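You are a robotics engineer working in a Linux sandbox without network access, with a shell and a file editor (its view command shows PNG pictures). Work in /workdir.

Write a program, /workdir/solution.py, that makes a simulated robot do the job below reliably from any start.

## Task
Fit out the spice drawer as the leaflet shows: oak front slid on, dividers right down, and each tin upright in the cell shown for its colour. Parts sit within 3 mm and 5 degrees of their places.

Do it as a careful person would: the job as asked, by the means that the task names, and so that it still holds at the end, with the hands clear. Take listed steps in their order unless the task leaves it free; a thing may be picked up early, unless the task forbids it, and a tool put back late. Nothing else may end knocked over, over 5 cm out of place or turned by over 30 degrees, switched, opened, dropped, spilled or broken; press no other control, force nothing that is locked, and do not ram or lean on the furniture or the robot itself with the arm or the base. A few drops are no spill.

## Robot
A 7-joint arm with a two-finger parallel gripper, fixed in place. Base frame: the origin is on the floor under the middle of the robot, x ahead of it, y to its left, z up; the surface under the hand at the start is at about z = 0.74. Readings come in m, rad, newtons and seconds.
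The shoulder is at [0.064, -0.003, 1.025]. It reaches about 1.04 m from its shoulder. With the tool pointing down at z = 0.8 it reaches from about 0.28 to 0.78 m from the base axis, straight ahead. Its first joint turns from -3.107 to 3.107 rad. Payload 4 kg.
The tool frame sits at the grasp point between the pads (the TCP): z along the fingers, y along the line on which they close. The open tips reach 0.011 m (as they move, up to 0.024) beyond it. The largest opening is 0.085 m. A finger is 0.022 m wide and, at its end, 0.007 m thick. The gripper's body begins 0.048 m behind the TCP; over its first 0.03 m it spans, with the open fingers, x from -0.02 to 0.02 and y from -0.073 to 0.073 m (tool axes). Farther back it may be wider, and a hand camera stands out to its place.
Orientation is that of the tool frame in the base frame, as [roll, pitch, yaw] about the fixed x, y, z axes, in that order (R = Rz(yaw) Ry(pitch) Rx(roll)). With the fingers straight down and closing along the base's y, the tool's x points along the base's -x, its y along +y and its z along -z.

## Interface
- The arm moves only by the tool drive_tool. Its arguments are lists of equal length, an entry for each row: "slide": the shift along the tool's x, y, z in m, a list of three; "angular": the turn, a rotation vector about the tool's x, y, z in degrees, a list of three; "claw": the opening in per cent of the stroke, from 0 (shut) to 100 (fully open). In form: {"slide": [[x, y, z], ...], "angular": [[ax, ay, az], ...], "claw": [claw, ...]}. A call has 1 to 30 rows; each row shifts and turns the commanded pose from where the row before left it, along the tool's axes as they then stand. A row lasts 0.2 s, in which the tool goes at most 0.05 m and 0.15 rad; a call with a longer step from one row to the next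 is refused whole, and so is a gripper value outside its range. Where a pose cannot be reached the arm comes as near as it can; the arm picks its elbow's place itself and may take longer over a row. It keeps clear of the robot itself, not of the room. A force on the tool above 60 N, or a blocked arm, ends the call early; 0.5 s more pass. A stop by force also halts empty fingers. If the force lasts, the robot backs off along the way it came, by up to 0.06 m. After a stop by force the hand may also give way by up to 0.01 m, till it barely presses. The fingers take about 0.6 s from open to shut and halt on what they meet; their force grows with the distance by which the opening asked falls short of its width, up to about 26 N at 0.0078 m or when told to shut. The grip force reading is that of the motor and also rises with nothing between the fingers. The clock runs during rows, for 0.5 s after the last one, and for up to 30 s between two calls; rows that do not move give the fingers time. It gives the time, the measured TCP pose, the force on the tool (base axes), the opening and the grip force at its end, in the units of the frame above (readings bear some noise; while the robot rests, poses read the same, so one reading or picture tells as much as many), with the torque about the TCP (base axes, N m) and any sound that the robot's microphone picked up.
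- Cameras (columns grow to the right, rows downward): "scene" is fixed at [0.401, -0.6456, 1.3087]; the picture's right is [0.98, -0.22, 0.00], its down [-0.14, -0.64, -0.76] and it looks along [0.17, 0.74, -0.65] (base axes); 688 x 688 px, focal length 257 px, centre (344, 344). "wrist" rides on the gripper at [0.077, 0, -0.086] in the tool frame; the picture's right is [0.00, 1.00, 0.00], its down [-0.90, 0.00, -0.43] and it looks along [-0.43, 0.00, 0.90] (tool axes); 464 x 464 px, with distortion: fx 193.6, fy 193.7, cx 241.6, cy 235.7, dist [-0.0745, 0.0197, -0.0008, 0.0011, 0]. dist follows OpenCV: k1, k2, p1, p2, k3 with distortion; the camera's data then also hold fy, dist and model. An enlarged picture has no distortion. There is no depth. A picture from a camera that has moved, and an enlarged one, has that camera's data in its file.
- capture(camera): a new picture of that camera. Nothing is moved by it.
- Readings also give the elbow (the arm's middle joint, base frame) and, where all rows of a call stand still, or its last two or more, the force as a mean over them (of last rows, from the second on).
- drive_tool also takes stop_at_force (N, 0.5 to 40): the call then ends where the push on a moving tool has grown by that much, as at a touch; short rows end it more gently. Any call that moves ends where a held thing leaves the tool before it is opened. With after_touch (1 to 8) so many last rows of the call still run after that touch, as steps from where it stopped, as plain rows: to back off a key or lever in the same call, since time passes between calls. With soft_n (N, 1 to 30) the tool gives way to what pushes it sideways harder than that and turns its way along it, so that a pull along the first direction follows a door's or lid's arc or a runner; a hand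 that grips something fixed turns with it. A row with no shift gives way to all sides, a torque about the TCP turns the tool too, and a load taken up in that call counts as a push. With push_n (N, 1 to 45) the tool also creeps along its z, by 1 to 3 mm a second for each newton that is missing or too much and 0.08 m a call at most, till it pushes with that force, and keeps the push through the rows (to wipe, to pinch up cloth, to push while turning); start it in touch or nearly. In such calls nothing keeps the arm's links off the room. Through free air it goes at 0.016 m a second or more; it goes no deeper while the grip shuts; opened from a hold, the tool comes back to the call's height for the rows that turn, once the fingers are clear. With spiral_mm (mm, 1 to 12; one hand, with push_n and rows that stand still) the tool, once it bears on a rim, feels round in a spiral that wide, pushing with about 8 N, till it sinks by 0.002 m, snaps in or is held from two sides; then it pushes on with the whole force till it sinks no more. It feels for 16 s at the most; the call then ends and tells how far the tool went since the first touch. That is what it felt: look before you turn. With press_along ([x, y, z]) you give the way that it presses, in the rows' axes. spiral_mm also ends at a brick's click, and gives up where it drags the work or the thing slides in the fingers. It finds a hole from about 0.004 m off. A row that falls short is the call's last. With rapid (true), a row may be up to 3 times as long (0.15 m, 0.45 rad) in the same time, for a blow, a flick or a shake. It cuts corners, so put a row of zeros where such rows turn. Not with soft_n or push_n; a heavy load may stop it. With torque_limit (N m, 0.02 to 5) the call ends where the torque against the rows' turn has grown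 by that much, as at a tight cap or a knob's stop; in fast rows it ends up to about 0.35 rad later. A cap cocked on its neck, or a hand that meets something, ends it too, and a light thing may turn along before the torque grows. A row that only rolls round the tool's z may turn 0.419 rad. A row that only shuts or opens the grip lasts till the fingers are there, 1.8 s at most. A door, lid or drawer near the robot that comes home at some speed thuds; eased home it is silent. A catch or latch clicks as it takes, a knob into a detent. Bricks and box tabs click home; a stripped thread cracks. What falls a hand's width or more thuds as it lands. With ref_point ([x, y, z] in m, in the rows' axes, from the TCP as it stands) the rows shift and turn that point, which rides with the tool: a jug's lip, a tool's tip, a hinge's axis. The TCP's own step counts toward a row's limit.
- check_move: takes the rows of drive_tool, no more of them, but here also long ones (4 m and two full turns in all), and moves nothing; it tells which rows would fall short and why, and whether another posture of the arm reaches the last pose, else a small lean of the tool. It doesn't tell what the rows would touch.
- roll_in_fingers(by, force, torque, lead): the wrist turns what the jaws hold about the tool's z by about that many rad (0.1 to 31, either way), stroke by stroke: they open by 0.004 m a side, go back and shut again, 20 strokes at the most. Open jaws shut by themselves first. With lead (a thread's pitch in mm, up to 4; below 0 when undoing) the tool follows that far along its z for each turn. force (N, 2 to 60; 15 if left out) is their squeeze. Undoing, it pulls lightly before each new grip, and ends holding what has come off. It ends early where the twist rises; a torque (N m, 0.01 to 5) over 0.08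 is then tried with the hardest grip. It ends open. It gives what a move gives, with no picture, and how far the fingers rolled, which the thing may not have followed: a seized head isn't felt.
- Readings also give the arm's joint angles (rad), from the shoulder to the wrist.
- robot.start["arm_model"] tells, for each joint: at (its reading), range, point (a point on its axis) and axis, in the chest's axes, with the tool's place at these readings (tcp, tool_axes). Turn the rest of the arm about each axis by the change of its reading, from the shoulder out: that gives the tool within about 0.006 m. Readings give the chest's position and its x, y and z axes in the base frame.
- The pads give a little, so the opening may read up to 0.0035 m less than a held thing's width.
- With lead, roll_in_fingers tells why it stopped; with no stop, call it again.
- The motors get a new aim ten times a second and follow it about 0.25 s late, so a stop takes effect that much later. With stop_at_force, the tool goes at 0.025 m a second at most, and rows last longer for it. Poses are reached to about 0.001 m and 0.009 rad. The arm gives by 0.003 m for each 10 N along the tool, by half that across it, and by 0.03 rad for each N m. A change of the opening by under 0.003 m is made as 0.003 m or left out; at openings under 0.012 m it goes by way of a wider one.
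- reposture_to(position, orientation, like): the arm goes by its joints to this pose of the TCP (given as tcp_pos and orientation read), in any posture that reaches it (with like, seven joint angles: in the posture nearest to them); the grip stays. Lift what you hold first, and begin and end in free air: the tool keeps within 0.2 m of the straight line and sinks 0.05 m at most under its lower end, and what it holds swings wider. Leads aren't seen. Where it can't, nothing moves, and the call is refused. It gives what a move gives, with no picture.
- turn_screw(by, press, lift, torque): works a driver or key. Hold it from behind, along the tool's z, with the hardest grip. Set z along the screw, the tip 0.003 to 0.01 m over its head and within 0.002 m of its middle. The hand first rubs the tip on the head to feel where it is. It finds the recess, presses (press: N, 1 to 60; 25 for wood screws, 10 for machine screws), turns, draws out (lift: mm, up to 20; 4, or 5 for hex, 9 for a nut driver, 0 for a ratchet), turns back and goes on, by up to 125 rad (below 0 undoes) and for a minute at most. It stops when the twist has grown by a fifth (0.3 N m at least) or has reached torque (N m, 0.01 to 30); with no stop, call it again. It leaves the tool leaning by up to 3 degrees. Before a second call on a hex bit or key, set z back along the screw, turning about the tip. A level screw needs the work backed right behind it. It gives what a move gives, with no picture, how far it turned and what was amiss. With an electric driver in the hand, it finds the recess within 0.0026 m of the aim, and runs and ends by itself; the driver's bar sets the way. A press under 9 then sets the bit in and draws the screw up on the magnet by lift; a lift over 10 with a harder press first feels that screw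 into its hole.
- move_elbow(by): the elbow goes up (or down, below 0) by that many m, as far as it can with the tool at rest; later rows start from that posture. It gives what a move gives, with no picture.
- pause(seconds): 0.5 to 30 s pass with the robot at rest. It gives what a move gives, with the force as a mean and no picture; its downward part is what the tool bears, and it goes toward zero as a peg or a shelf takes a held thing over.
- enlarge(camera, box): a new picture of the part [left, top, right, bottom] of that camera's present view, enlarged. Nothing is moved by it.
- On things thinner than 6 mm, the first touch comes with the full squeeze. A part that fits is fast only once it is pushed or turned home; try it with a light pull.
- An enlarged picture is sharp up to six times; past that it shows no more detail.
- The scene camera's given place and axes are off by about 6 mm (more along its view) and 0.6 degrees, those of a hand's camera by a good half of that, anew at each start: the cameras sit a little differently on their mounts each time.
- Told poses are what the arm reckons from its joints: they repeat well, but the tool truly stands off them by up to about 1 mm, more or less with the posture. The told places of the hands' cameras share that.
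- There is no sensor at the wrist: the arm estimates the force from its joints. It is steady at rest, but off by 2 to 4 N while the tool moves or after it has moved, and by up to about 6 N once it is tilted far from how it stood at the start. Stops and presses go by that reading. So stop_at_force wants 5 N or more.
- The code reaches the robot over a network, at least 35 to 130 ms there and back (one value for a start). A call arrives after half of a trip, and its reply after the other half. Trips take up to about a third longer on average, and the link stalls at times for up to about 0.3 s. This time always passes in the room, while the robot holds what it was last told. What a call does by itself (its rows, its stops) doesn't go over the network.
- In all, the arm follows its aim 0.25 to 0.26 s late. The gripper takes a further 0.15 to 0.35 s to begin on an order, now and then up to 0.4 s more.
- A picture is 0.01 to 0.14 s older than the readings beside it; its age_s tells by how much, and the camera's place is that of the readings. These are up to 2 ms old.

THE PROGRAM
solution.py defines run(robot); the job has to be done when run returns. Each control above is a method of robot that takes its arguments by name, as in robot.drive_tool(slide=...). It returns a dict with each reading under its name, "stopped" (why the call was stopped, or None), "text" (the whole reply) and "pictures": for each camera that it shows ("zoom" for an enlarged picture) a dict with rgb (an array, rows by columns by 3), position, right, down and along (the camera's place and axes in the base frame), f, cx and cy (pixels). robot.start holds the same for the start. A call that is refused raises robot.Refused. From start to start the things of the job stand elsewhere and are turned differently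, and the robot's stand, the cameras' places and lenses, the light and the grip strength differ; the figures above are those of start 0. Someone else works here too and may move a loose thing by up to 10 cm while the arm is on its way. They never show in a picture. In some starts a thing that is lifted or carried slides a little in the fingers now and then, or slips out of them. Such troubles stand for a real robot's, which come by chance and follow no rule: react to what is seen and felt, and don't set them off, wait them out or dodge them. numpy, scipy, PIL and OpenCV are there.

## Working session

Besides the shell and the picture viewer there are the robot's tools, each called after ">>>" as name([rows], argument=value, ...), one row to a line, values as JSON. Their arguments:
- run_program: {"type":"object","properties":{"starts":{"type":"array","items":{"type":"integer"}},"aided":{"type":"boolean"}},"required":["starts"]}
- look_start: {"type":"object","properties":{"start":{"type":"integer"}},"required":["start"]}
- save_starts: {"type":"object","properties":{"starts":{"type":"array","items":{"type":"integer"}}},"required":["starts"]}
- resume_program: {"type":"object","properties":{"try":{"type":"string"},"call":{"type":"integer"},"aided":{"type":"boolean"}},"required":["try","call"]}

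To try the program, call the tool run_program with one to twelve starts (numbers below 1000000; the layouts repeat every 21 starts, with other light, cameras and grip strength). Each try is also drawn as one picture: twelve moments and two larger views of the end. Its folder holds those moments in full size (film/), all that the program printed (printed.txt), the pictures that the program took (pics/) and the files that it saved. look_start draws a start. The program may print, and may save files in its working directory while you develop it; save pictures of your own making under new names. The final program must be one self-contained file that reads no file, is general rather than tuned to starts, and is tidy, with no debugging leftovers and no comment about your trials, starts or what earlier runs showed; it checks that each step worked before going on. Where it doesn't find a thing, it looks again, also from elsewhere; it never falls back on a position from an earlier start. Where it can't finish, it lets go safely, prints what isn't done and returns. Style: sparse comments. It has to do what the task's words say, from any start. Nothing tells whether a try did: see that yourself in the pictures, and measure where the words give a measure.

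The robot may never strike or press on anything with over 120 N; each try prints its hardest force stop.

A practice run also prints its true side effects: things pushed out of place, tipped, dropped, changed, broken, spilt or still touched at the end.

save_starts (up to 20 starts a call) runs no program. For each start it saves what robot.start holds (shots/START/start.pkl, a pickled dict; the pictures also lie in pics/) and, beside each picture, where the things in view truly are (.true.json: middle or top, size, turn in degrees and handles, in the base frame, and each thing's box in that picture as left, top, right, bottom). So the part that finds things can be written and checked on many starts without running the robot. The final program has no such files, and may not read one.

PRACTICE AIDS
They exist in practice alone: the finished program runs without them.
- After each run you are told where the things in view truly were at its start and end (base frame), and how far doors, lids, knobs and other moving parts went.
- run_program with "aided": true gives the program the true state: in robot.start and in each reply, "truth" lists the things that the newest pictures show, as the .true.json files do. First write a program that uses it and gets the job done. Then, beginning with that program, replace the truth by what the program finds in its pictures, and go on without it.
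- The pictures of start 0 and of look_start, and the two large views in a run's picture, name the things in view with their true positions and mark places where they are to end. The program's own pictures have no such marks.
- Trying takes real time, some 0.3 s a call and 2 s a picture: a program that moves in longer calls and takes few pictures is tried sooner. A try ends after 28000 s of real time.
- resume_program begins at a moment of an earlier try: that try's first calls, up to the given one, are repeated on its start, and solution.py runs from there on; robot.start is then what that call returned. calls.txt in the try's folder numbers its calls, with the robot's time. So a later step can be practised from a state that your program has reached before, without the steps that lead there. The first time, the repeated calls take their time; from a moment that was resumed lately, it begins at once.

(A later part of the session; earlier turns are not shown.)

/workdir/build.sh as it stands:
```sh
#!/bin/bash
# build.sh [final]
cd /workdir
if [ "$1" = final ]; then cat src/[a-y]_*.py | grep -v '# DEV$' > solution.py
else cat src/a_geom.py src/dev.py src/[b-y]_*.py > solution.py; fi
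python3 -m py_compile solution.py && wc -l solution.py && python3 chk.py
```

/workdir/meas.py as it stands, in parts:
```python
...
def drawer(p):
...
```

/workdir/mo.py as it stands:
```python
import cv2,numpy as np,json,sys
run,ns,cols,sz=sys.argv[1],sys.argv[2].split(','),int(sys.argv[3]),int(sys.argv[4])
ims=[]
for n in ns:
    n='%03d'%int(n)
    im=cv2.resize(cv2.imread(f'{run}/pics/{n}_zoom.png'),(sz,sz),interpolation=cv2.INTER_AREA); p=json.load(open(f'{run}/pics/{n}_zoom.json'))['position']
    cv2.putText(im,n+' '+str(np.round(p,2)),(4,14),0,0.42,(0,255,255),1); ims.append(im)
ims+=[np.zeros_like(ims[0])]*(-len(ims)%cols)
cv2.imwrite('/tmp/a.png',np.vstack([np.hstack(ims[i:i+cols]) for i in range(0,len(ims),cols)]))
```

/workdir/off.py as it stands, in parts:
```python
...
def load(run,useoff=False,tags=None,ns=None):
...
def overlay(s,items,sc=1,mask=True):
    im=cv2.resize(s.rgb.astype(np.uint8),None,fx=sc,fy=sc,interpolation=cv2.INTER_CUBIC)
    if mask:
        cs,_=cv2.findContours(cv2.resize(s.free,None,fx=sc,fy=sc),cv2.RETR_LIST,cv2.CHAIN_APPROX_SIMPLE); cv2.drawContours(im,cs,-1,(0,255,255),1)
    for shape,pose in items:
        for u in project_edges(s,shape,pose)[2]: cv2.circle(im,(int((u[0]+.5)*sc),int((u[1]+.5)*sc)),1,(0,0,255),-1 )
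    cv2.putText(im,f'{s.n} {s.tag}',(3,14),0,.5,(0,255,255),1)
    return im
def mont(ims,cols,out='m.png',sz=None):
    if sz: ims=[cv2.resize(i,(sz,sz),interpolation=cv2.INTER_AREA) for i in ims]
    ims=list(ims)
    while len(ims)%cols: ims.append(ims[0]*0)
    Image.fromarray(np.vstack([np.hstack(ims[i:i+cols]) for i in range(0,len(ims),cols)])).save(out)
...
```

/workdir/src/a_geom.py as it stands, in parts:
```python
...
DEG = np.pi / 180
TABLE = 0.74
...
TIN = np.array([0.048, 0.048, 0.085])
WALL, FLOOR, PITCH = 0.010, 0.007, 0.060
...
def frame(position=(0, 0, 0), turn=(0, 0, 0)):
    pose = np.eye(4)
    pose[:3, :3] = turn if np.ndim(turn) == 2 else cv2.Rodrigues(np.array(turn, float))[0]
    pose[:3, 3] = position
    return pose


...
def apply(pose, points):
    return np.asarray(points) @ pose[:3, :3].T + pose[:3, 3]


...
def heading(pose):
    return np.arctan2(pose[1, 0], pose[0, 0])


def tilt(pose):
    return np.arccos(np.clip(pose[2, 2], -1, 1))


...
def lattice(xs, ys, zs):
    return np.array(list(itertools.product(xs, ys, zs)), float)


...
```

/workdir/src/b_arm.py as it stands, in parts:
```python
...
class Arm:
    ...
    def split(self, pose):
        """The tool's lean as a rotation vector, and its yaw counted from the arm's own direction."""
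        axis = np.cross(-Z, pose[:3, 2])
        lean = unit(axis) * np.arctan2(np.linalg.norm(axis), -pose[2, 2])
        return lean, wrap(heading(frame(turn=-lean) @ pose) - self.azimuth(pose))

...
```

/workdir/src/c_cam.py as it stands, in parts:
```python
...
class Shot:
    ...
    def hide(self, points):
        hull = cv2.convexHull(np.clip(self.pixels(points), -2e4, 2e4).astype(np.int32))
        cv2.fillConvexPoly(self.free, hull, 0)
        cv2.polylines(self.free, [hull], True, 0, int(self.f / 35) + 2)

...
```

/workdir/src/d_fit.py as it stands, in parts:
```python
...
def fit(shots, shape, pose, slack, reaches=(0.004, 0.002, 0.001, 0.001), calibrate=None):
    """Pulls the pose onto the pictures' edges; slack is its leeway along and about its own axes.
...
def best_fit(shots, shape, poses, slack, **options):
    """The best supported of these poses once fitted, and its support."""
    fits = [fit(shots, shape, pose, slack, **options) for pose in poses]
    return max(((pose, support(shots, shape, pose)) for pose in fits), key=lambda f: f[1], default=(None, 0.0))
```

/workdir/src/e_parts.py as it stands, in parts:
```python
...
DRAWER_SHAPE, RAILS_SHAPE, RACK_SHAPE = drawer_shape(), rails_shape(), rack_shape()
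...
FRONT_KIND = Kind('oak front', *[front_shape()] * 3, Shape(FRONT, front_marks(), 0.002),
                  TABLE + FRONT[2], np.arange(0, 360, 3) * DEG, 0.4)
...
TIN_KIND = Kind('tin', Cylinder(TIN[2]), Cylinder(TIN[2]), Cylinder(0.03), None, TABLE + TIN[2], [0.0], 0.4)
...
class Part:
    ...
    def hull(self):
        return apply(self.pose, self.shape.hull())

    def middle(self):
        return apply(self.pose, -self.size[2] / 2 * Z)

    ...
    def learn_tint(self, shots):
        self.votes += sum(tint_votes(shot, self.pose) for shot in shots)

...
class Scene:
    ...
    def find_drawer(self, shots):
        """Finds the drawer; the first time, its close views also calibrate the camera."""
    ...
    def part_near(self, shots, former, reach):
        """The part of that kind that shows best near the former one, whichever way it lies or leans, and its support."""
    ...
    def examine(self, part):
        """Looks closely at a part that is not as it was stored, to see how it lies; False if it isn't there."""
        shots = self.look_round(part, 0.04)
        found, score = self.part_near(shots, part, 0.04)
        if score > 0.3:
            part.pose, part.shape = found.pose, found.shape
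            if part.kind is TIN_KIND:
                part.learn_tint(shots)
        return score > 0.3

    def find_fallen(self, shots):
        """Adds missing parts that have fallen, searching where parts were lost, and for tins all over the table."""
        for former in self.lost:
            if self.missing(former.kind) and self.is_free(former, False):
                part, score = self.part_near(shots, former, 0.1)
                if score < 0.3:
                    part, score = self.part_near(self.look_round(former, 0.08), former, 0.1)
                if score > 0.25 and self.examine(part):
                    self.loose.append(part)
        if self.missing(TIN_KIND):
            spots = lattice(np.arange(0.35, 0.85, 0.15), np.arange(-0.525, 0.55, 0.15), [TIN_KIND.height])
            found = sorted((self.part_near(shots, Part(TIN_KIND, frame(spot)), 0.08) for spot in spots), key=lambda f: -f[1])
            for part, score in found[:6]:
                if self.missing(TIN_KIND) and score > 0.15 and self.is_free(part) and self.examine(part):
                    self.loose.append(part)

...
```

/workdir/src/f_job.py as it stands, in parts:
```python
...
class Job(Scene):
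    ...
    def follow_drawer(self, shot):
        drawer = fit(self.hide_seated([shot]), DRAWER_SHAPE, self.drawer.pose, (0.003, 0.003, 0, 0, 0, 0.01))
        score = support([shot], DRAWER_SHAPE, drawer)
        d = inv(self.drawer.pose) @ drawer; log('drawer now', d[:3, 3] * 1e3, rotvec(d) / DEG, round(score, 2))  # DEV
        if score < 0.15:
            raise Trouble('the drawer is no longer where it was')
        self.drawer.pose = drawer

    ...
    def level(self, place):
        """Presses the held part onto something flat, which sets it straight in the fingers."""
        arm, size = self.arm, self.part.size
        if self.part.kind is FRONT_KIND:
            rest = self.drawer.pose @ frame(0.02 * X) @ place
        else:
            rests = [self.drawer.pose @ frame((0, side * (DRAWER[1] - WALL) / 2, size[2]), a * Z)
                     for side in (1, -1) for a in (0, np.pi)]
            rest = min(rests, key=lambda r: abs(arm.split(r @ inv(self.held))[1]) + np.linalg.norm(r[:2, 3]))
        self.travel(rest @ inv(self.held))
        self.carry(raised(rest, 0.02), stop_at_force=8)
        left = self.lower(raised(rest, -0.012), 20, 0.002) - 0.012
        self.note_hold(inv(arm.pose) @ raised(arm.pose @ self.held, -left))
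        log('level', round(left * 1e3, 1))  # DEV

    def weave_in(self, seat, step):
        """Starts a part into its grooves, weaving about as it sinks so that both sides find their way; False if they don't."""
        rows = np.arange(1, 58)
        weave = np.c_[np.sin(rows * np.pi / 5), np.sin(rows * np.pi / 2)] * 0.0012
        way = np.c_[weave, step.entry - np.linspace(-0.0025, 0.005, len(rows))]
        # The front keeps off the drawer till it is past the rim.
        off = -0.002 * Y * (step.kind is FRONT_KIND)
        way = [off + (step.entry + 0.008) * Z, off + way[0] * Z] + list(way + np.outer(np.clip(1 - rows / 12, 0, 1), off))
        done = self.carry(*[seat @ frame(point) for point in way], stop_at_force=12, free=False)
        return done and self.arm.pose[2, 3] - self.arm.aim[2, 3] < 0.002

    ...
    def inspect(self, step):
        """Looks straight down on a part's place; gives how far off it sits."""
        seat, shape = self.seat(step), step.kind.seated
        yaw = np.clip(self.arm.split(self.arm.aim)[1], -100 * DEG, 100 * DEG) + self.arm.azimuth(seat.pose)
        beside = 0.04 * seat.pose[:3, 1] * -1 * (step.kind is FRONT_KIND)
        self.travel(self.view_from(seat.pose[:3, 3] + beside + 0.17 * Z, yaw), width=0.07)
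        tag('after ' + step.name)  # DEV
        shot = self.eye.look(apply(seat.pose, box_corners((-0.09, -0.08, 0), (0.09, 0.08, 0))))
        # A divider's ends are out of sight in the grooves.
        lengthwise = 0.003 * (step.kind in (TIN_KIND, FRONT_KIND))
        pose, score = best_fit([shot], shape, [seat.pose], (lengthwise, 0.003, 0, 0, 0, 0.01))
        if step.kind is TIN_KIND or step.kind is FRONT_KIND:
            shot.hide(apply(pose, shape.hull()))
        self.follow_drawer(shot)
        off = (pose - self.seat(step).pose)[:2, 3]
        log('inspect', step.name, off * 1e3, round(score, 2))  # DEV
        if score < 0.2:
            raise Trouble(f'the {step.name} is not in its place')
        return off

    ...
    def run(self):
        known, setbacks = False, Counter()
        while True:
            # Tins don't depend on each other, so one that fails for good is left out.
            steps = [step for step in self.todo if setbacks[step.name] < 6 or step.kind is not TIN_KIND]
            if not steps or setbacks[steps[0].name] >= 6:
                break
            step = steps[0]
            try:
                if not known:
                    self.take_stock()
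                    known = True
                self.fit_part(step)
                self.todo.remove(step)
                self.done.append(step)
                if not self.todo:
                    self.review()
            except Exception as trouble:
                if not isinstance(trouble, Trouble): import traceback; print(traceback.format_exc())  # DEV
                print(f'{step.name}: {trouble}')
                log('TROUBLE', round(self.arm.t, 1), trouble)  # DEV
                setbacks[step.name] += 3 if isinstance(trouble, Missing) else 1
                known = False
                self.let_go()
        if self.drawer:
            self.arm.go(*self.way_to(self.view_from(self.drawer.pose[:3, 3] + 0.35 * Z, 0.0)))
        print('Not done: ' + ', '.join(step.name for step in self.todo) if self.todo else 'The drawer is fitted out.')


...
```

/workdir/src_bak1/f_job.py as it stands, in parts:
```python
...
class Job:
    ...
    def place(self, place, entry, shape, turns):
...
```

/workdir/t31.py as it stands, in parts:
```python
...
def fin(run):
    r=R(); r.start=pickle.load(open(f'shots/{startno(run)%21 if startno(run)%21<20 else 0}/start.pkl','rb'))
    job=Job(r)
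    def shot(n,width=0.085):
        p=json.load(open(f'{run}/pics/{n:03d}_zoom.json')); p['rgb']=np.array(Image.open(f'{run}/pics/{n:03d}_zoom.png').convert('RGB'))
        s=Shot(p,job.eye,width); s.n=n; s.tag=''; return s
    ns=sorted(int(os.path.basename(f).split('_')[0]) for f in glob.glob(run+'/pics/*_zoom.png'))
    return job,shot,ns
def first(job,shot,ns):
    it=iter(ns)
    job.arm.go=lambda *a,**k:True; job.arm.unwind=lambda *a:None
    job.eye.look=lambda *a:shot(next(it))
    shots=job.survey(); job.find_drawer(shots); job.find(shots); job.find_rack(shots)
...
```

```bash
cd /workdir && cat > t33.py <<'E'
from t31 import *
import off
def lg(*a): print(*a)
job,shot,ns=fin('runs/053_start115'); 
off.log=lambda *a: print(*a) if a[0].startswith('drawer') else None
first(job,shot,ns)
print(job.drawer.pose[:3,3],heading(job.drawer.pose)/DEG,job.eye.offset[:3,3])
shots=[shot(n) for n in (61,64,66,68,71,73,75,78)]
job.find_drawer(shots); print(job.drawer.pose[:3,3],heading(job.drawer.pose)/DEG)
s=shot(96,0.018)
print('tool',s.tool[:3,3])
front=Part(FRONT_KIND,frame((s.tool[0,3]-0.0064,s.tool[1,3],s.tool[2,3]+0.004),0*Z))
pose=fit([s],FRONT_KIND.whole,front.pose,(0.003,0.0005,0.003,0.002,0.002,0.005))
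s.hide(apply(pose,FRONT_KIND.whole.hull()))
d0=job.drawer.pose.copy()
job.follow_drawer(s); print(job.drawer.pose[:3,3])
mont([overlay(s,[(DRAWER_SHAPE,d0)],2),overlay(s,[(DRAWER_SHAPE,job.drawer.pose)],2)],2,'/tmp/a.png',800)
print([n for n in ns if 120<n<175])
E
python3 t33.py
```

```text
drawer far [ 0.5694 -0.114   0.7978] 0.61
drawer [ 0.5682 -0.1091  0.798 ] -90.00494488047758 [0.78, 0.8, 0.72, 0.78] cal [-2.0249  0.7392 -0.1157] [-0.0679 -0.4806  0.0174]
[ 0.5682 -0.1091  0.798 ] -90.00494488047758 [-0.002   0.0007 -0.0001]
drawer far [ 0.5682 -0.1087  0.7979] 0.73
[ 0.5682 -0.1091  0.798 ] -90.00494488047758
tool [ 0.5741 -0.2764  0.8988]
drawer now [-0.1883  0.0415 -0.    ] [0.     0.     0.2427] 0.63
[ 0.5683 -0.1089  0.798 ]
[122, 124, 127, 129, 131, 133, 136, 137, 145, 147, 150, 162, 164, 165, 173]
```

View /tmp/a.png

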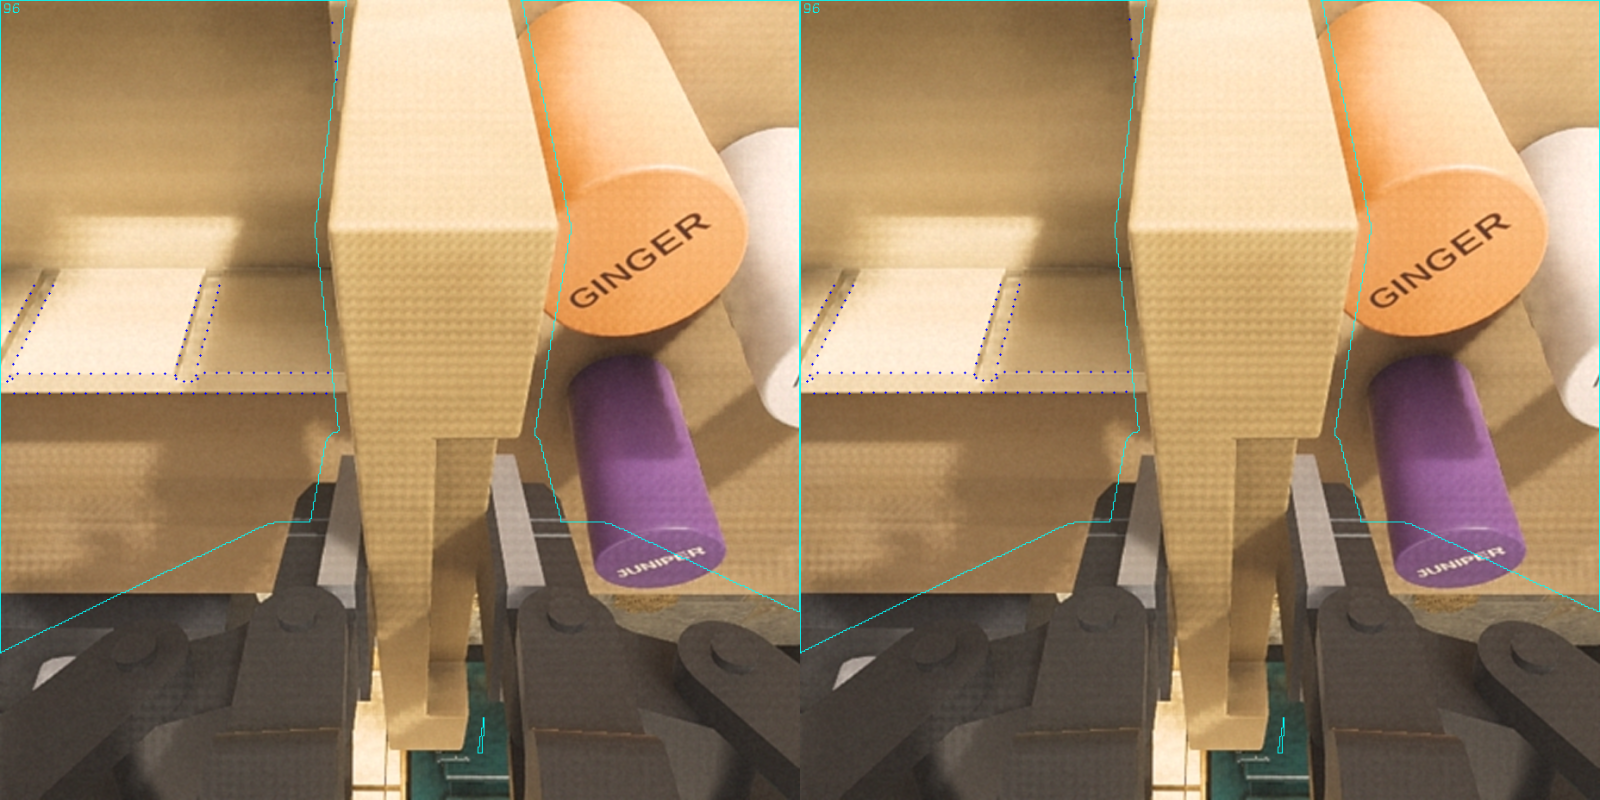

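```bash
cd /workdir && python3 - <<'E'
import json,glob,numpy as np
for f in sorted(glob.glob('runs/053_start120/pics/*_zoom.json')):
    n=int(f.split('/')[-1][:3])
    if 300<=n:
        d=json.load(open(f)); print(n,np.round(d['position'],2),round(d['f']),end=' | ')
E
```

```text
300 [ 0.67 -0.5   0.97] 242 | 307 [ 0.67 -0.5   1.04] 700 | 310 [ 0.58 -0.14  1.02] 560 | 316 [ 0.54 -0.09  1.  ] 278 | 318 [0.8  0.12 0.96] 598 | 319 [0.8  0.12 0.96] 250 | 326 [0.8  0.12 1.03] 652 | 329 [ 0.59 -0.21  1.01] 539 | 335 [ 0.54 -0.16  1.  ] 279 | 337 [0.72 0.03 0.96] 629 | 338 [0.72 0.03 0.96] 243 | 345 [0.72 0.03 1.03] 652 | 353 [ 0.47 -0.5   1.18] 289 | 355 [ 0.47 -0.2   1.18] 289 | 357 [0.47 0.1  1.18] 289 | 359 [0.47 0.4  1.18] 289 | 361 [0.66 0.36 1.18] 289 | 363 [0.66 0.09 1.18] 289 | 365 [ 0.66 -0.18  1.18] 289 | 367 [ 0.65 -0.45  1.18] 289 | 369 [ 0.43 -0.27  1.06] 494 | 372 [ 0.67 -0.27  1.06] 430 | 374 [ 0.67 -0.03  1.06] 494 | 388 [ 0.48 -0.54  1.  ] 463 | 390 [ 0.61 -0.53  1.01] 386 | 392 [ 0.61 -0.4   1.  ] 397 | 394 [ 0.63 -0.55  0.96] 577 | 395 [ 0.63 -0.55  0.96] 233 | 402 [ 0.62 -0.54  1.03] 652 | 405 [ 0.59 -0.27  1.01] 536 | 411 [ 0.54 -0.22  1.  ] 276 | 413 [ 0.68 -0.58  0.99] 542 | 414 [ 0.68 -0.58  0.99] 246 | 421 [ 0.68 -0.58  1.06] 843 | 424 [ 0.56 -0.3   1.04] 598 | 429 [ 0.54 -0.28  1.  ] 278 | 432 [ 0.5  -0.53  0.96] 530 | 433 [ 0.5  -0.53  0.96] 232 | 440 [ 0.5  -0.53  1.03] 652 | 443 [ 0.59 -0.39  1.01] 539 | 448 [ 0.54 -0.34  1.  ] 278 | 450 [ 0.6 -0.1  1. ] 291 | 452 [ 0.6  -0.16  1.  ] 281 | 454 [ 0.6  -0.16  1.  ] 280 | 462 [ 0.6  -0.16  1.  ] 278 | 464 [ 0.6  -0.22  1.  ] 278 | 466 [ 0.6  -0.28  1.  ] 278 | 468 [ 0.6  -0.34  1.  ] 278 | 470 [ 0.54 -0.1   1.  ] 318 | 472 [ 0.54 -0.16  1.  ] 320 | 477 [ 0.47 -0.5   1.18] 289 | 479 [ 0.47 -0.2   1.18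] 289 | 481 [0.47 0.1  1.18] 289 | 483 [0.47 0.4  1.18] 289 | 485 [0.66 0.36 1.18] 289 | 487 [0.66 0.09 1.18] 289 | 489 [ 0.66 -0.18  1.18] 289 | 491 [ 0.65 -0.45  1.18] 289 | 493 [ 0.47 -0.24  1.01] 491 | 495 [ 0.63 -0.19  1.  ] 536 | 498 [ 0.53 -0.06  1.01] 589 | 500 [ 0.47 -0.24  1.01] 413 | 502 [ 0.63 -0.19  1.01] 465 | 505 [ 0.53 -0.06  1.01] 448 | 507 [ 0.59 -0.22  0.96] 510 | 508 [ 0.59 -0.22  0.96] 226 | 515 [ 0.59 -0.22  1.03] 652 | 518 [ 0.59 -0.21  1.01] 536 | 523 [ 0.54 -0.16  1.  ] 277 | 525 [ 0.54 -0.22  1.  ] 283 | 527 [ 0.54 -0.28  1.  ] 297 | 529 [ 0.54 -0.34  1.  ] 317 | 531 [ 0.6 -0.1  1. ] 285 | 533 [ 0.6  -0.16  1.  ] 305 | 535 [ 0.6  -0.22  1.  ] 319 | 538 [ 0.6  -0.28  1.  ] 314 | 540 [ 0.6  -0.34  1.  ] 313 | 542 [ 0.54 -0.1   1.  ] 316 | 544 [ 0.54 -0.16  1.  ] 308 | 
```

```bash
cd /workdir && python3 mo.py runs/053_start120 335,452,462,470,472,523 3 464; grep -c . runs/053_start120/calls.txt
```

```text
494
```

View /tmp/a.png

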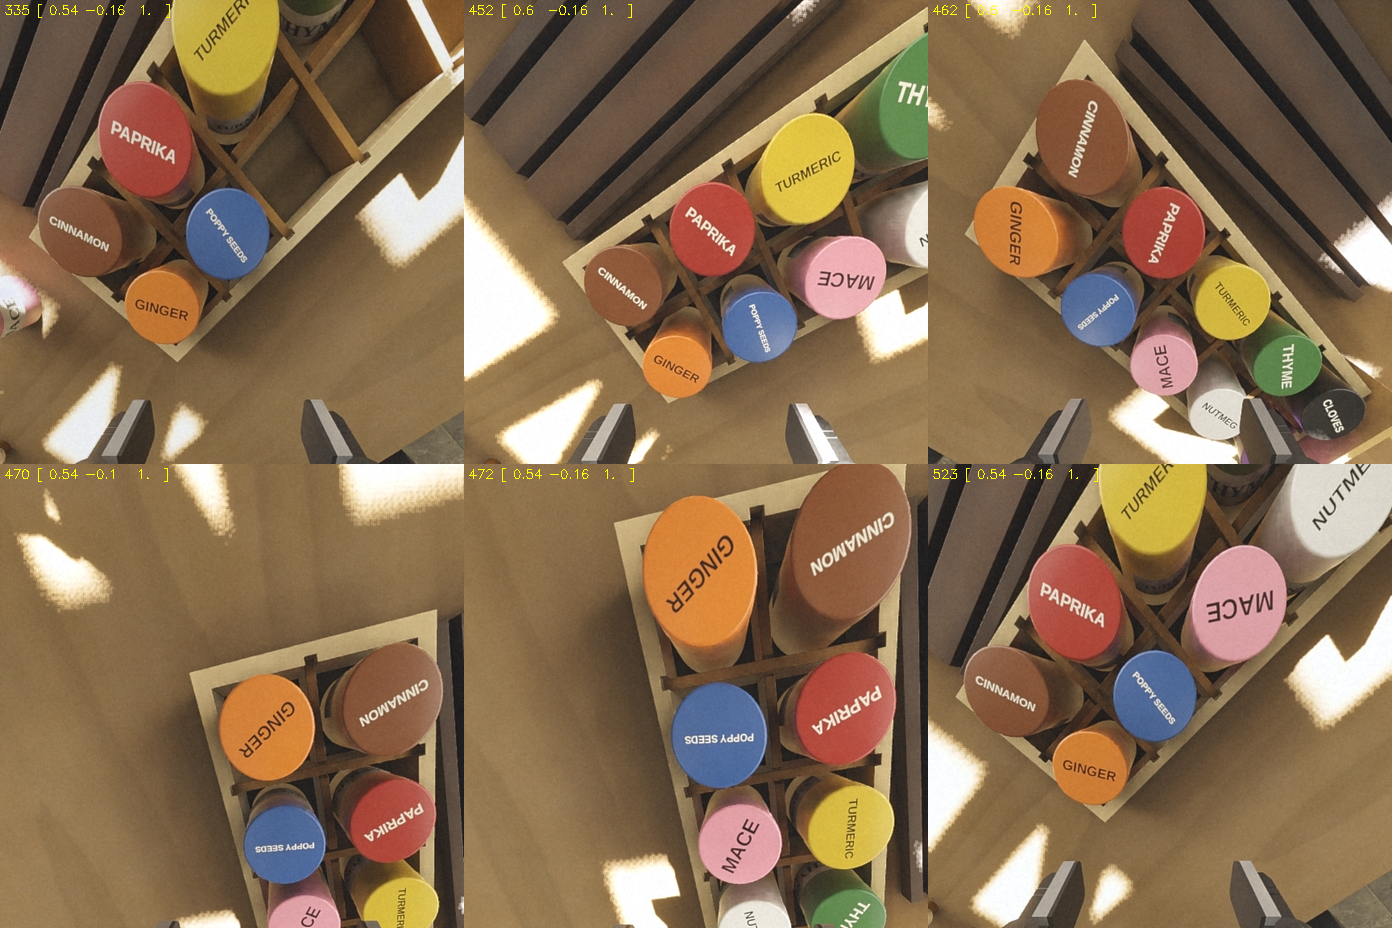

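```bash
cd /workdir && python3 - <<'E'
import re
def sub(f,a,b):
    s=open(f).read(); assert s.count(a)==1,(f,a,s.count(a)); open(f,'w').write(s.replace(a,b))
e,f='src/e_parts.py','src/f_job.py'
sub(e,"""        found, score = self.part_near(shots, part, 0.04)
        if score > 0.3:
            part.pose, part.shape = found.pose, found.shape
            if part.kind is TIN_KIND:
                part.learn_tint(shots)
        return score > 0.3
""","""        found, score = self.part_near(shots, part, 0.04)
        if score < (0.35 if part.kind is TIN_KIND else 0.3):
            return False
        part.pose, part.shape = found.pose, found.shape
        if part.kind is TIN_KIND:
            part.learn_tint(shots)
        return True
""")
sub(e,"""            spots = lattice(np.arange(0.35, 0.85, 0.15), np.arange(-0.525, 0.55, 0.15), [TIN_KIND.height])
            found = sorted((self.part_near(shots, Part(TIN_KIND, frame(spot)), 0.08) for spot in spots), key=lambda f: -f[1])
""","""            spots = lattice(np.arange(0.3, 0.8, 0.15), np.arange(-0.7, 0.7, 0.15), [TIN_KIND.height])
            found = [self.part_near(shots, Part(TIN_KIND, frame(spot)), 0.08) for spot in spots]
            # A tin that has rolled away most likely lies flat on the table.
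            found.sort(key=lambda f: 5 * abs(f[0].middle()[2] - TABLE - TIN[0] / 2) - f[1])
""")
sub(f,"""        \"\"\"Presses the held part onto something flat, which sets it straight in the fingers.\"\"\"
        arm, size = self.arm, self.part.size
        if self.part.kind is FRONT_KIND:
            rest = self.drawer.pose @ frame(0.02 * X) @ place
""","""        \"\"\"Presses the held part onto the drawer's rim, which sets it straight in the fingers.\"\"\"
        arm, size = self.arm, self.part.size
        if self.part.kind is FRONT_KIND:
            rest = self.drawer.pose @ frame((2 * PITCH, 0, size[2]), place[:3, :3])
""")
sub(f,"np.clip(1 - rows / 12, 0, 1)","np.clip(2 - rows / 12, 0, 1)")
sub(f,"""        pose, score = best_fit([shot], shape, [seat.pose], (lengthwise, 0.003, 0, 0, 0, 0.01))
""","""        play = (0, -0.0025, 0.0025) if step.kind is TIN_KIND else (0,)
        guesses = [seat.pose @ frame(shift) for shift in lattice(play, play, [0])]
        pose, score = best_fit([shot], shape, guesses, (lengthwise, 0.003, 0, 0, 0, 0.01))
""")
sub(f,"""        while True:
            # Tins don't depend on each other, so one that fails for good is left out.
            steps = [step for step in self.todo if setbacks[step.name] < 6 or step.kind is not TIN_KIND]
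            if not steps or setbacks[steps[0].name] >= 6:
                break
            step = steps[0]
""","""        while self.todo:
            # Tins don't depend on each other, so one that keeps failing waits till the others are in.
            steps = self.todo if self.todo[0].kind is TIN_KIND else self.todo[:1]
            step = min(steps, key=lambda step: max(setbacks[step.name], 5))
            if setbacks[step.name] >= 9:
                break
""")
E
cat > t34.py <<'E'
from t31 import *
import off
def insp(job,s,step,multi):
    seat=job.seat(step); play=(0,-0.0025,0.0025) if multi else (0,)
    pose,score=best_fit([s],step.kind.seated,[seat.pose@frame(sh) for sh in lattice(play,play,[0])],(0.003,0.003,0,0,0,0.01))
    return (pose-seat.pose)[:2,3]*1e3,score
for run in sys.argv[1:]:
    job,shot,ns=fin(run); first(job,shot,ns)
    steps=[s for s in job.todo if s.kind is TIN_KIND]; worst=0
    for n in ns[30:]:
        p=json.load(open(f'{run}/pics/{n:03d}_zoom.json'))
        for st in steps:
            if np.linalg.norm(np.array(p['position'])-job.seat(st).pose[:3,3]-0.17*Z)<0.01 and p['f']<340:
                s=shot(n,0.07); (a,sa),(b,sb)=insp(job,s,st,0),insp(job,s,st,1)
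                d=np.linalg.norm(a-b)
                if d>0.15 or sa<0.4: print(run,n,st.name,a.round(1),round(sa,2),b.round(1),round(sb,2))
                else: worst=max(worst,d)
    print(run,'others within',round(worst,2))
    if '120' in run:
        job.done,job.todo=job.todo[:-3],job.todo[-3:]; job.loose=[]
        p,s=job.part_near([shot(n) for n in (369,372,374)],Part(TIN_KIND,frame((0.58,-0.17,0.87))),0.04); print(p.middle(),tilt(p.pose)/DEG,s)
E
python3 t34.py runs/053_start120 runs/053_start122 runs/053_start118 runs/050_start116 runs/050_start106
```

```text
runs/053_start120 220 cinnamon tin [-0.2 -0.3] 0.1 [ 1.8 -4.3] 0.49
runs/053_start120 239 paprika tin [ 0.2 -0.9] 0.15 [ 1.6 -4.5] 0.56
runs/053_start120 258 turmeric tin [ 1.5 -3.1] 0.63 [ 1.3 -3.5] 0.63
runs/053_start120 278 thyme tin [-0.3 -0.7] 0.15 [ 0.9 -4.8] 0.53
runs/053_start120 297 cloves tin [ 0.7 -0.7] 0.14 [ 0.9 -4. ] 0.49
runs/053_start120 316 ginger tin [ 0.4 -0.5] 0.11 [ 1.4 -4.1] 0.58
runs/053_start120 335 poppy seed tin [ 0.7 -1. ] 0.19 [ 1.6 -3.5] 0.61
runs/053_start120 411 mace tin [ 0.3 -3. ] 0.53 [ 0.1 -3.1] 0.55
runs/053_start120 429 nutmeg tin [ 0.7 -2.8] 0.56 [ 0.3 -3. ] 0.61
runs/053_start120 448 juniper tin [ 0.6 -1. ] 0.17 [ 2.3 -4.9] 0.5
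runs/053_start120 450 cinnamon tin [ 0.  -0.5] 0.14 [ 1.5 -4.4] 0.55
runs/053_start120 452 paprika tin [-0.2 -0.9] 0.12 [ 2.  -4.4] 0.17
runs/053_start120 454 paprika tin [-0.3 -0.7] 0.12 [ 2.2 -3.2] 0.12
runs/053_start120 462 paprika tin [ 0.5 -0.7] 0.13 [-0.3 -4.4] 0.53
runs/053_start120 464 turmeric tin [ 0.6 -0.5] 0.1 [ 1.4 -4. ] 0.62
runs/053_start120 466 thyme tin [ 0.7 -0. ] 0.09 [-0.1 -4.9] 0.47
runs/053_start120 468 cloves tin [ 0.2 -1. ] 0.12 [ 0.7 -4.5] 0.48
runs/053_start120 470 ginger tin [ 0.2 -0.6] 0.15 [ 1.  -3.7] 0.56
runs/053_start120 472 poppy seed tin [-0.2 -0.9] 0.15 [-0.2 -0.9] 0.15
runs/053_start120 523 poppy seed tin [ 1.1 -2. ] 0.57 [ 1.2 -2.4] 0.62
runs/053_start120 525 mace tin [ 0.2 -3. ] 0.54 [ 0.4 -3.1] 0.56
runs/053_start120 527 nutmeg tin [ 0.7 -2.7] 0.58 [ 0.6 -2.8] 0.6
runs/053_start120 529 juniper tin [ 0.6 -1.2] 0.17 [ 2.7 -5.1] 0.5
runs/053_start120 531 cinnamon tin [0.4 0.2] 0.15 [ 1.7 -4. ] 0.51
runs/053_start120 533 paprika tin [ 0.4 -0.4] 0.14 [-0.8 -4. ] 0.58
runs/053_start120 538 thyme tin [ 0.1 -0.7] 0.13 [ 0.1 -4.7] 0.55
runs/053_start120 540 cloves tin [-0.1 -0.1] 0.1 [ 0.6 -4. ] 0.51
runs/053_start120 542 ginger tin [ 0.6 -2.9] 0.45 [-0.1 -3.8] 0.58
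runs/053_start120 544 poppy seed tin [ 0.8 -2.1] 0.61 [ 0.7 -2.9] 0.64
runs/053_start120 others within 0
[ 0.5498 -0.1537  0.8558] 89.67845857029701 0.5404299
runs/053_start122 236 cinnamon tin [ 0.4 -0.1] 0.09 [-2.3  2. ] 0.14
runs/053_start122 255 paprika tin [-0.4  0.2] 0.08 [-2.7 -0.1] 0.08
runs/053_start122 274 turmeric tin [0.3 0.3] 0.11 [-0.3 -3.3] 0.16
runs/053_start122 293 thyme tin [-0.4 -0.7] 0.09 [ 0.8 -3.5] 0.2
runs/053_start122 313 cloves tin [ 0.6 -0.9] 0.13 [ 2.1 -3.5] 0.19
runs/053_start122 332 ginger tin [ 0.4 -0.1] 0.07 [ 2.3 -5.6] 0.51
runs/053_start122 419 poppy seed tin [-0.2 -0.2] 0.08 [ 0.1 -4.7] 0.24
runs/053_start122 437 mace tin [-0.2 -1.2] 0.13 [-0.4 -3.9] 0.54
runs/053_start122 456 nutmeg tin [-0.1 -0.3] 0.11 [-0.4 -5.5] 0.49
runs/053_start122 475 juniper tin [-0.5 -0.5] 0.1 [-0.7 -5.5] 0.59
runs/053_start122 477 cinnamon tin [0.3 0. ] 0.09 [2.2 1.6] 0.13
runs/053_start122 479 paprika tin [0.5 0.3] 0.09 [-2.6 -3.1] 0.11
runs/053_start122 481 turmeric tin [0.1 0.3] 0.12 [-0.2 -3.5] 0.16
runs/053_start122 483 thyme tin [ 0.4 -0.1] 0.09 [ 0.4 -4.9] 0.46
runs/053_start122 485 cloves tin [ 0.5 -0.4] 0.12 [ 2.7 -3.2] 0.2
runs/053_start122 487 ginger tin [0.2 0.7] 0.11 [ 2.  -5.3] 0.46
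runs/053_start122 489 poppy seed tin [-0.1  0.6] 0.1 [ 0.4 -5.3] 0.44
runs/053_start122 493 mace tin [-0.1 -0.5] 0.12 [-0.6 -3.5] 0.48
runs/053_start122 495 nutmeg tin [ 0.3 -0.3] 0.09 [-0.  -2.9] 0.15
runs/053_start122 497 juniper tin [-0.1 -0.5] 0.12 [-0.5 -5.6] 0.59
runs/053_start122 others within 0
runs/053_start118 220 cinnamon tin [0.7 0.3] 0.15 [ 1.9 -2.8] 0.19
runs/053_start118 261 paprika tin [ 0.6 -0.2] 0.15 [ 5. -0.] 0.62
runs/053_start118 281 turmeric tin [ 0.6 -0.2] 0.13 [5.5 1.5] 0.57
runs/053_start118 300 thyme tin [-0.   0.3] 0.14 [4.1 0.7] 0.57
runs/053_start118 338 ginger tin [-0.1 -0.2] 0.07 [5.7 1.1] 0.55
runs/053_start118 357 poppy seed tin [-0.1  0.3] 0.11 [5.  1.9] 0.69
runs/053_start118 376 mace tin [ 0.2 -0. ] 0.13 [4.4 1. ] 0.6
runs/053_start118 395 nutmeg tin [0.4 0.5] 0.11 [4.2 2.2] 0.6
runs/053_start118 413 juniper tin [2.7 1.4] 0.5 [3.8 1.1] 0.56
runs/053_start118 415 cinnamon tin [1.2 0.2] 0.14 [-3.4  0.2] 0.15
runs/053_start118 417 paprika tin [ 0.9 -0.1] 0.13 [ 5.1 -0.5] 0.69
runs/053_start118 419 turmeric tin [0.3 0.1] 0.14 [5.3 1.4] 0.53
runs/053_start118 422 thyme tin [ 0.3 -0. ] 0.14 [3.9 1. ] 0.62
runs/053_start118 424 cloves tin [1.4 0.2] 0.19 [2.9 1.4] 0.47
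runs/053_start118 426 ginger tin [-0.4 -0.1] 0.09 [5.8 1.2] 0.6
runs/053_start118 428 poppy seed tin [0.5 0.2] 0.09 [5.  1.2] 0.65
runs/053_start118 430 mace tin [0.6 0.2] 0.14 [4.4 1.1] 0.55
runs/053_start118 432 nutmeg tin [0.6 0.5] 0.12 [3.8 2.3] 0.55
runs/053_start118 434 juniper tin [2.5 1.5] 0.49 [3.4 1.4] 0.56
runs/053_start118 others within 0.08
runs/050_start116 232 cinnamon tin [ 0.4 -0.2] 0.11 [ 2.4 -3.5] 0.44
runs/050_start116 251 paprika tin [ 0.  -0.2] 0.15 [ 1.1 -4.3] 0.51
runs/050_start116 270 turmeric tin [0.5 0.2] 0.15 [ 2.  -4.1] 0.53
runs/050_start116 290 thyme tin [-0.1 -0.3] 0.12 [ 1.7 -3.4] 0.45
runs/050_start116 309 cloves tin [ 0.3 -0.2] 0.11 [ 2.2 -4.7] 0.7
runs/050_start116 361 poppy seed tin [ 1.9 -3.1] 0.67 [ 1.9 -3.3] 0.71
runs/050_start116 380 mace tin [ 0.9 -3.1] 0.51 [ 1.  -3.3] 0.53
runs/050_start116 398 nutmeg tin [ 1.2 -3. ] 0.49 [ 1.4 -3.1] 0.51
runs/050_start116 419 juniper tin [ 0.4 -3.1] 0.48 [ 0.7 -4. ] 0.68
runs/050_start116 422 cinnamon tin [-0.4 -0.1] 0.1 [ 1.5 -3.8] 0.36
runs/050_start116 424 paprika tin [-0.1 -0.4] 0.13 [ 1.7 -4.1] 0.4
runs/050_start116 426 turmeric tin [ 0.2 -0.9] 0.14 [ 2.4 -4.5] 0.47
runs/050_start116 428 thyme tin [ 0.2 -0.6] 0.12 [ 1.2 -4.2] 0.44
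runs/050_start116 430 cloves tin [ 0.2 -0.3] 0.09 [ 2.1 -5.3] 0.7
runs/050_start116 432 ginger tin [ 2.6 -2.2] 0.64 [ 2.3 -2.9] 0.68
runs/050_start116 434 poppy seed tin [ 1.4 -2.6] 0.36 [ 2.1 -3.6] 0.64
runs/050_start116 436 mace tin [ 0.8 -2.6] 0.32 [ 0.4 -3.9] 0.49
runs/050_start116 438 nutmeg tin [ 0.5 -0.9] 0.18 [ 1.4 -3.5] 0.49
runs/050_start116 440 juniper tin [ 0.5 -3.3] 0.49 [ 0.7 -4. ] 0.68
runs/050_start116 others within 0.1
runs/050_start106 225 cinnamon tin [ 1.2 -1.2] 0.17 [ 3.3 -2.6] 0.51
runs/050_start106 244 paprika tin [ 2.4 -1.2] 0.34 [ 3.4 -2.6] 0.69
runs/050_start106 282 thyme tin [ 1.  -1.6] 0.53 [ 1.  -2.2] 0.54
runs/050_start106 301 cloves tin [ 1.3 -1.9] 0.45 [ 1.3 -2.1] 0.47
runs/050_start106 320 ginger tin [ 0.3 -0.5] 0.08 [ 4.4 -1.5] 0.55
runs/050_start106 328 ginger tin [ 1.1 -0.7] 0.15 [ 4.1 -2.1] 0.62
runs/050_start106 335 ginger tin [ 2.1 -1. ] 0.57 [ 2.9 -0.7] 0.65
runs/050_start106 395 mace tin [ 0.5 -0.7] 0.5 [ 1.  -1.6] 0.54
runs/050_start106 414 nutmeg tin [ 1.  -0.8] 0.53 [ 0.5 -1.1] 0.54
runs/050_start106 433 juniper tin [ 1.4 -1.7] 0.53 [ 1.5 -2.4] 0.57
runs/050_start106 435 cinnamon tin [ 0.2 -0.3] 0.1 [ 3.4 -2.8] 0.61
runs/050_start106 437 paprika tin [ 2.3 -1.2] 0.33 [ 3.2 -2.7] 0.68
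runs/050_start106 439 turmeric tin [ 1.  -2.8] 0.6 [ 1. -3.] 0.62
runs/050_start106 441 thyme tin [ 1.1 -2. ] 0.59 [ 1.1 -2.3] 0.6
runs/050_start106 443 cloves tin [ 1.2 -1.9] 0.43 [ 1.1 -2.3] 0.45
runs/050_start106 447 poppy seed tin [ 2.4 -1.9] 0.6 [ 2.1 -2.7] 0.64
runs/050_start106 449 mace tin [ 0.7 -0.7] 0.5 [ 0.  -1.1] 0.52
runs/050_start106 451 nutmeg tin [ 1.1 -0.9] 0.49 [ 0.6 -1.2] 0.52
runs/050_start106 453 juniper tin [ 1.6 -1.7] 0.5 [ 1.8 -2.3] 0.55
runs/050_start106 others within 0.12
```

```bash
cd /workdir && python3 - <<'E'
s=open('t34.py').read()
s=s.replace("s=shot(n,0.07); (a","""s=shot(n,0.07); s2=shot(n,0.07)
                for q in steps: s2.hide(job.seat(q).hull())
                s2.hide(job.seat(job.todo[0]).hull())
                job.drawer.pose=best_fit([s2],DRAWER_SHAPE,[job.drawer.pose@frame(sh) for sh in lattice((0,-.004,.004),(0,-.004,.004),[0])],(0.003,0.003,0,0,0,0.01))[0]
                (a""").replace("print(run,'others within',round(worst,2))","print(run,'others within',round(worst,2),'drawer moved',(job.drawer.pose-d0)[:2,3]*1e3)").replace("worst=0\n","worst=0; d0=job.drawer.pose.copy()\n").replace("d>0.15","d>0.3")
open('t34.py','w').write(s)
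E
python3 t34.py runs/053_start120 runs/053_start122 runs/053_start118 runs/050_start116 runs/050_start106; f=$(ls runs/05[12]*/log.txt | head -1); echo $f; grep -E '^(drawer|== (held|after))' $f | head -40
```

```text
runs/053_start120 220 cinnamon tin [ 0.4 -0.8] 0.46 [ 0.9 -1.9] 0.54
runs/053_start120 429 nutmeg tin [0.3 0.3] 0.55 [-0.4  1.1] 0.57
runs/053_start120 452 paprika tin [ 0.6 -2.7] 0.57 [ 0.3 -3.2] 0.6
runs/053_start120 462 paprika tin [-1.  -0.4] 0.54 [-1.6 -1.3] 0.56
runs/053_start120 464 turmeric tin [ 0.4 -0. ] 0.62 [0.3 0.5] 0.64
runs/053_start120 466 thyme tin [-0.  -0.9] 0.5 [-1.  -1.6] 0.56
runs/053_start120 470 ginger tin [ 0.1 -0. ] 0.57 [-0.4 -0.9] 0.57
runs/053_start120 523 poppy seed tin [-0.4  0.4] 0.6 [-0.2  0.7] 0.62
runs/053_start120 527 nutmeg tin [-0.2 -0. ] 0.53 [-0.7  1.1] 0.59
runs/053_start120 533 paprika tin [-1.1 -0.4] 0.52 [-1.4 -1.2] 0.57
runs/053_start120 535 turmeric tin [ 0.3 -0.2] 0.62 [0.3 0.3] 0.64
runs/053_start120 540 cloves tin [-0.2 -0.7] 0.53 [ 0.1 -0.9] 0.54
runs/053_start120 544 poppy seed tin [-0.4  0.6] 0.64 [-0.2  0.8] 0.65
runs/053_start120 others within 0.3 drawer moved [ 1.1362 -3.4964]
[ 0.5498 -0.1539  0.8559] 89.6824922564264 0.5218131
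runs/053_start122 236 cinnamon tin [ 0.3 -0.8] 0.37 [ 1.5 -1.1] 0.38
runs/053_start122 255 paprika tin [ 0.1 -1.1] 0.43 [-0.2 -1.5] 0.48
runs/053_start122 475 juniper tin [-1.1 -0.2] 0.62 [-1.4 -0.9] 0.63
runs/053_start122 479 paprika tin [-0.1 -1.1] 0.48 [-0.2 -1.5] 0.49
runs/053_start122 481 turmeric tin [-0.4 -0.5] 0.41 [-0.7 -1.6] 0.51
runs/053_start122 487 ginger tin [ 0.8 -1.2] 0.53 [ 0.2 -0.7] 0.55
runs/053_start122 489 poppy seed tin [-0.  -0.1] 0.44 [-0.  -1.1] 0.46
runs/053_start122 495 nutmeg tin [-0.8 -0.3] 0.51 [-1.2 -1.4] 0.53
runs/053_start122 497 juniper tin [-1. -0.] 0.62 [-1.6 -0.7] 0.63
runs/053_start122 others within 0.13 drawer moved [ 0.9795 -5.7908]
runs/053_start118 281 turmeric tin [1.1 0.2] 0.59 [1.5 0.3] 0.6
runs/053_start118 338 ginger tin [ 1.1 -0.2] 0.63 [1.5 0.4] 0.64
runs/053_start118 357 poppy seed tin [0.1 0.5] 0.69 [0. 0.] 0.7
runs/053_start118 376 mace tin [ 0.2 -0.3] 0.6 [0.8 0.4] 0.61
runs/053_start118 395 nutmeg tin [0.8 0.3] 0.53 [0.3 1.2] 0.62
runs/053_start118 417 paprika tin [ 0.1 -1.3] 0.69 [ 0.3 -1.1] 0.71
runs/053_start118 419 turmeric tin [0.8 0.3] 0.54 [1.5 0.3] 0.55
runs/053_start118 426 ginger tin [ 0.8 -0.3] 0.61 [1.5 0.3] 0.63
runs/053_start118 430 mace tin [ 0.2 -0.3] 0.55 [0.1 0.8] 0.57
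runs/053_start118 432 nutmeg tin [0.6 0.4] 0.52 [0.2 1.2] 0.58
runs/053_start118 others within 0.15 drawer moved [4.2229 1.3933]
runs/050_start116 232 cinnamon tin [-0.1 -0.4] 0.4 [ 1.1 -0.4] 0.46
runs/050_start116 251 paprika tin [-0.1 -0.7] 0.51 [ 0.  -1.1] 0.52
runs/050_start116 270 turmeric tin [ 0.8 -0.6] 0.52 [ 0.7 -1.3] 0.54
runs/050_start116 328 ginger tin [ 0.7 -0. ] 0.6 [1.1 0.9] 0.62
runs/050_start116 419 juniper tin [-0.6 -0.4] 0.67 [-0.9 -1. ] 0.69
runs/050_start116 422 cinnamon tin [-0.2 -0.5] 0.36 [ 0.3 -1.4] 0.38
runs/050_start116 424 paprika tin [ 0.4 -0.3] 0.4 [-0.3 -1.1] 0.42
runs/050_start116 426 turmeric tin [ 0.5 -0.5] 0.46 [ 1.  -0.1] 0.47
runs/050_start116 432 ginger tin [0.7 0.2] 0.67 [0.9 0.4] 0.7
runs/050_start116 436 mace tin [-0.1  0.2] 0.48 [-1.4 -0.3] 0.49
runs/050_start116 440 juniper tin [-0.5 -0.3] 0.68 [-0.7 -0.8] 0.72
runs/050_start116 others within 0.11 drawer moved [ 1.4059 -3.6766]
runs/050_start106 263 turmeric tin [-0.  -0.9] 0.49 [-1.1 -1.1] 0.63
runs/050_start106 320 ginger tin [ 1.6 -0.2] 0.51 [2.6 0.3] 0.61
runs/050_start106 414 nutmeg tin [ 0.4 -0.2] 0.49 [-0.7  0.8] 0.54
runs/050_start106 433 juniper tin [ 0.1 -0.3] 0.57 [ 0.1 -0.8] 0.57
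runs/050_start106 439 turmeric tin [-0.1 -0.7] 0.47 [-1.2 -1. ] 0.62
runs/050_start106 449 mace tin [-0.6  0. ] 0.5 [-1.1 -0.3] 0.52
runs/050_start106 451 nutmeg tin [-0.  -0.6] 0.47 [-0.6  0.6] 0.49
runs/050_start106 453 juniper tin [ 0.1 -0.5] 0.54 [-0.2 -1. ] 0.54
runs/050_start106 others within 0.28 drawer moved [ 2.1377 -1.6027]
ls: cannot access 'runs/05[12]*/log.txt': No such file or directory
```

```bash
cd /workdir && python3 - <<'E'
import glob,pickle
for f in sorted(glob.glob('runs/*/shots.pkl')):
    R=[];h=open(f,'rb')
    while 1:
        try:R.append(pickle.load(h))
        except EOFError:break
    A=[r for r in R if r['tag'].startswith('after') and r['tag'].endswith('tin') and r.get('truth')]
    if A: print(f,len(A),end='; '); last=A[-1]
print(); print(last['truth'][:3])
E
```

```text
Traceback (most recent call last):
  File "<stdin>", line 9, in <module>
NameError: name 'last' is not defined. Did you mean: 'list'?
```

```bash
cd /workdir && python3 -c "
import json
print(json.load(open('shots/3/pics/000_scene.true.json'))['things'][6])"; python3 - <<'E'
def sub(f,a,b):
    s=open(f).read(); assert s.count(a)==1,(f,a,s.count(a)); open(f,'w').write(s.replace(a,b))
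sub('/workdir/src/f_job.py',"""        play = (0, -0.0025, 0.0025) if step.kind is TIN_KIND else (0,)
        guesses = [seat.pose @ frame(shift) for shift in lattice(play, play, [0])]
        pose, score = best_fit([shot], shape, guesses, (lengthwise, 0.003, 0, 0, 0, 0.01))
""","""        pose, score = best_fit([shot], shape, [seat.pose], (lengthwise, 0.003, 0, 0, 0, 0.01))
        if step.kind is TIN_KIND and score < 0.3:
            corners = [seat.pose @ frame(shift) for shift in lattice((-0.003, 0.003), (-0.003, 0.003), [0])]
            pose, score = best_fit([shot], shape, [pose] + corners, (0.003, 0.003, 0, 0, 0, 0.01))
""")
E
cd /workdir; ./build.sh
```

```text
{'name': 'cinnamon tin', 'centre': [0.608, 0.315, 0.782], 'size': [0.048, 0.048, 0.085], 'yaw': -124.0, 'tilt': 0, 'foot_top_z': [0.74, 0.825], 'box': [239, 298, 258, 328]}
1768 solution.py
unused: []
```

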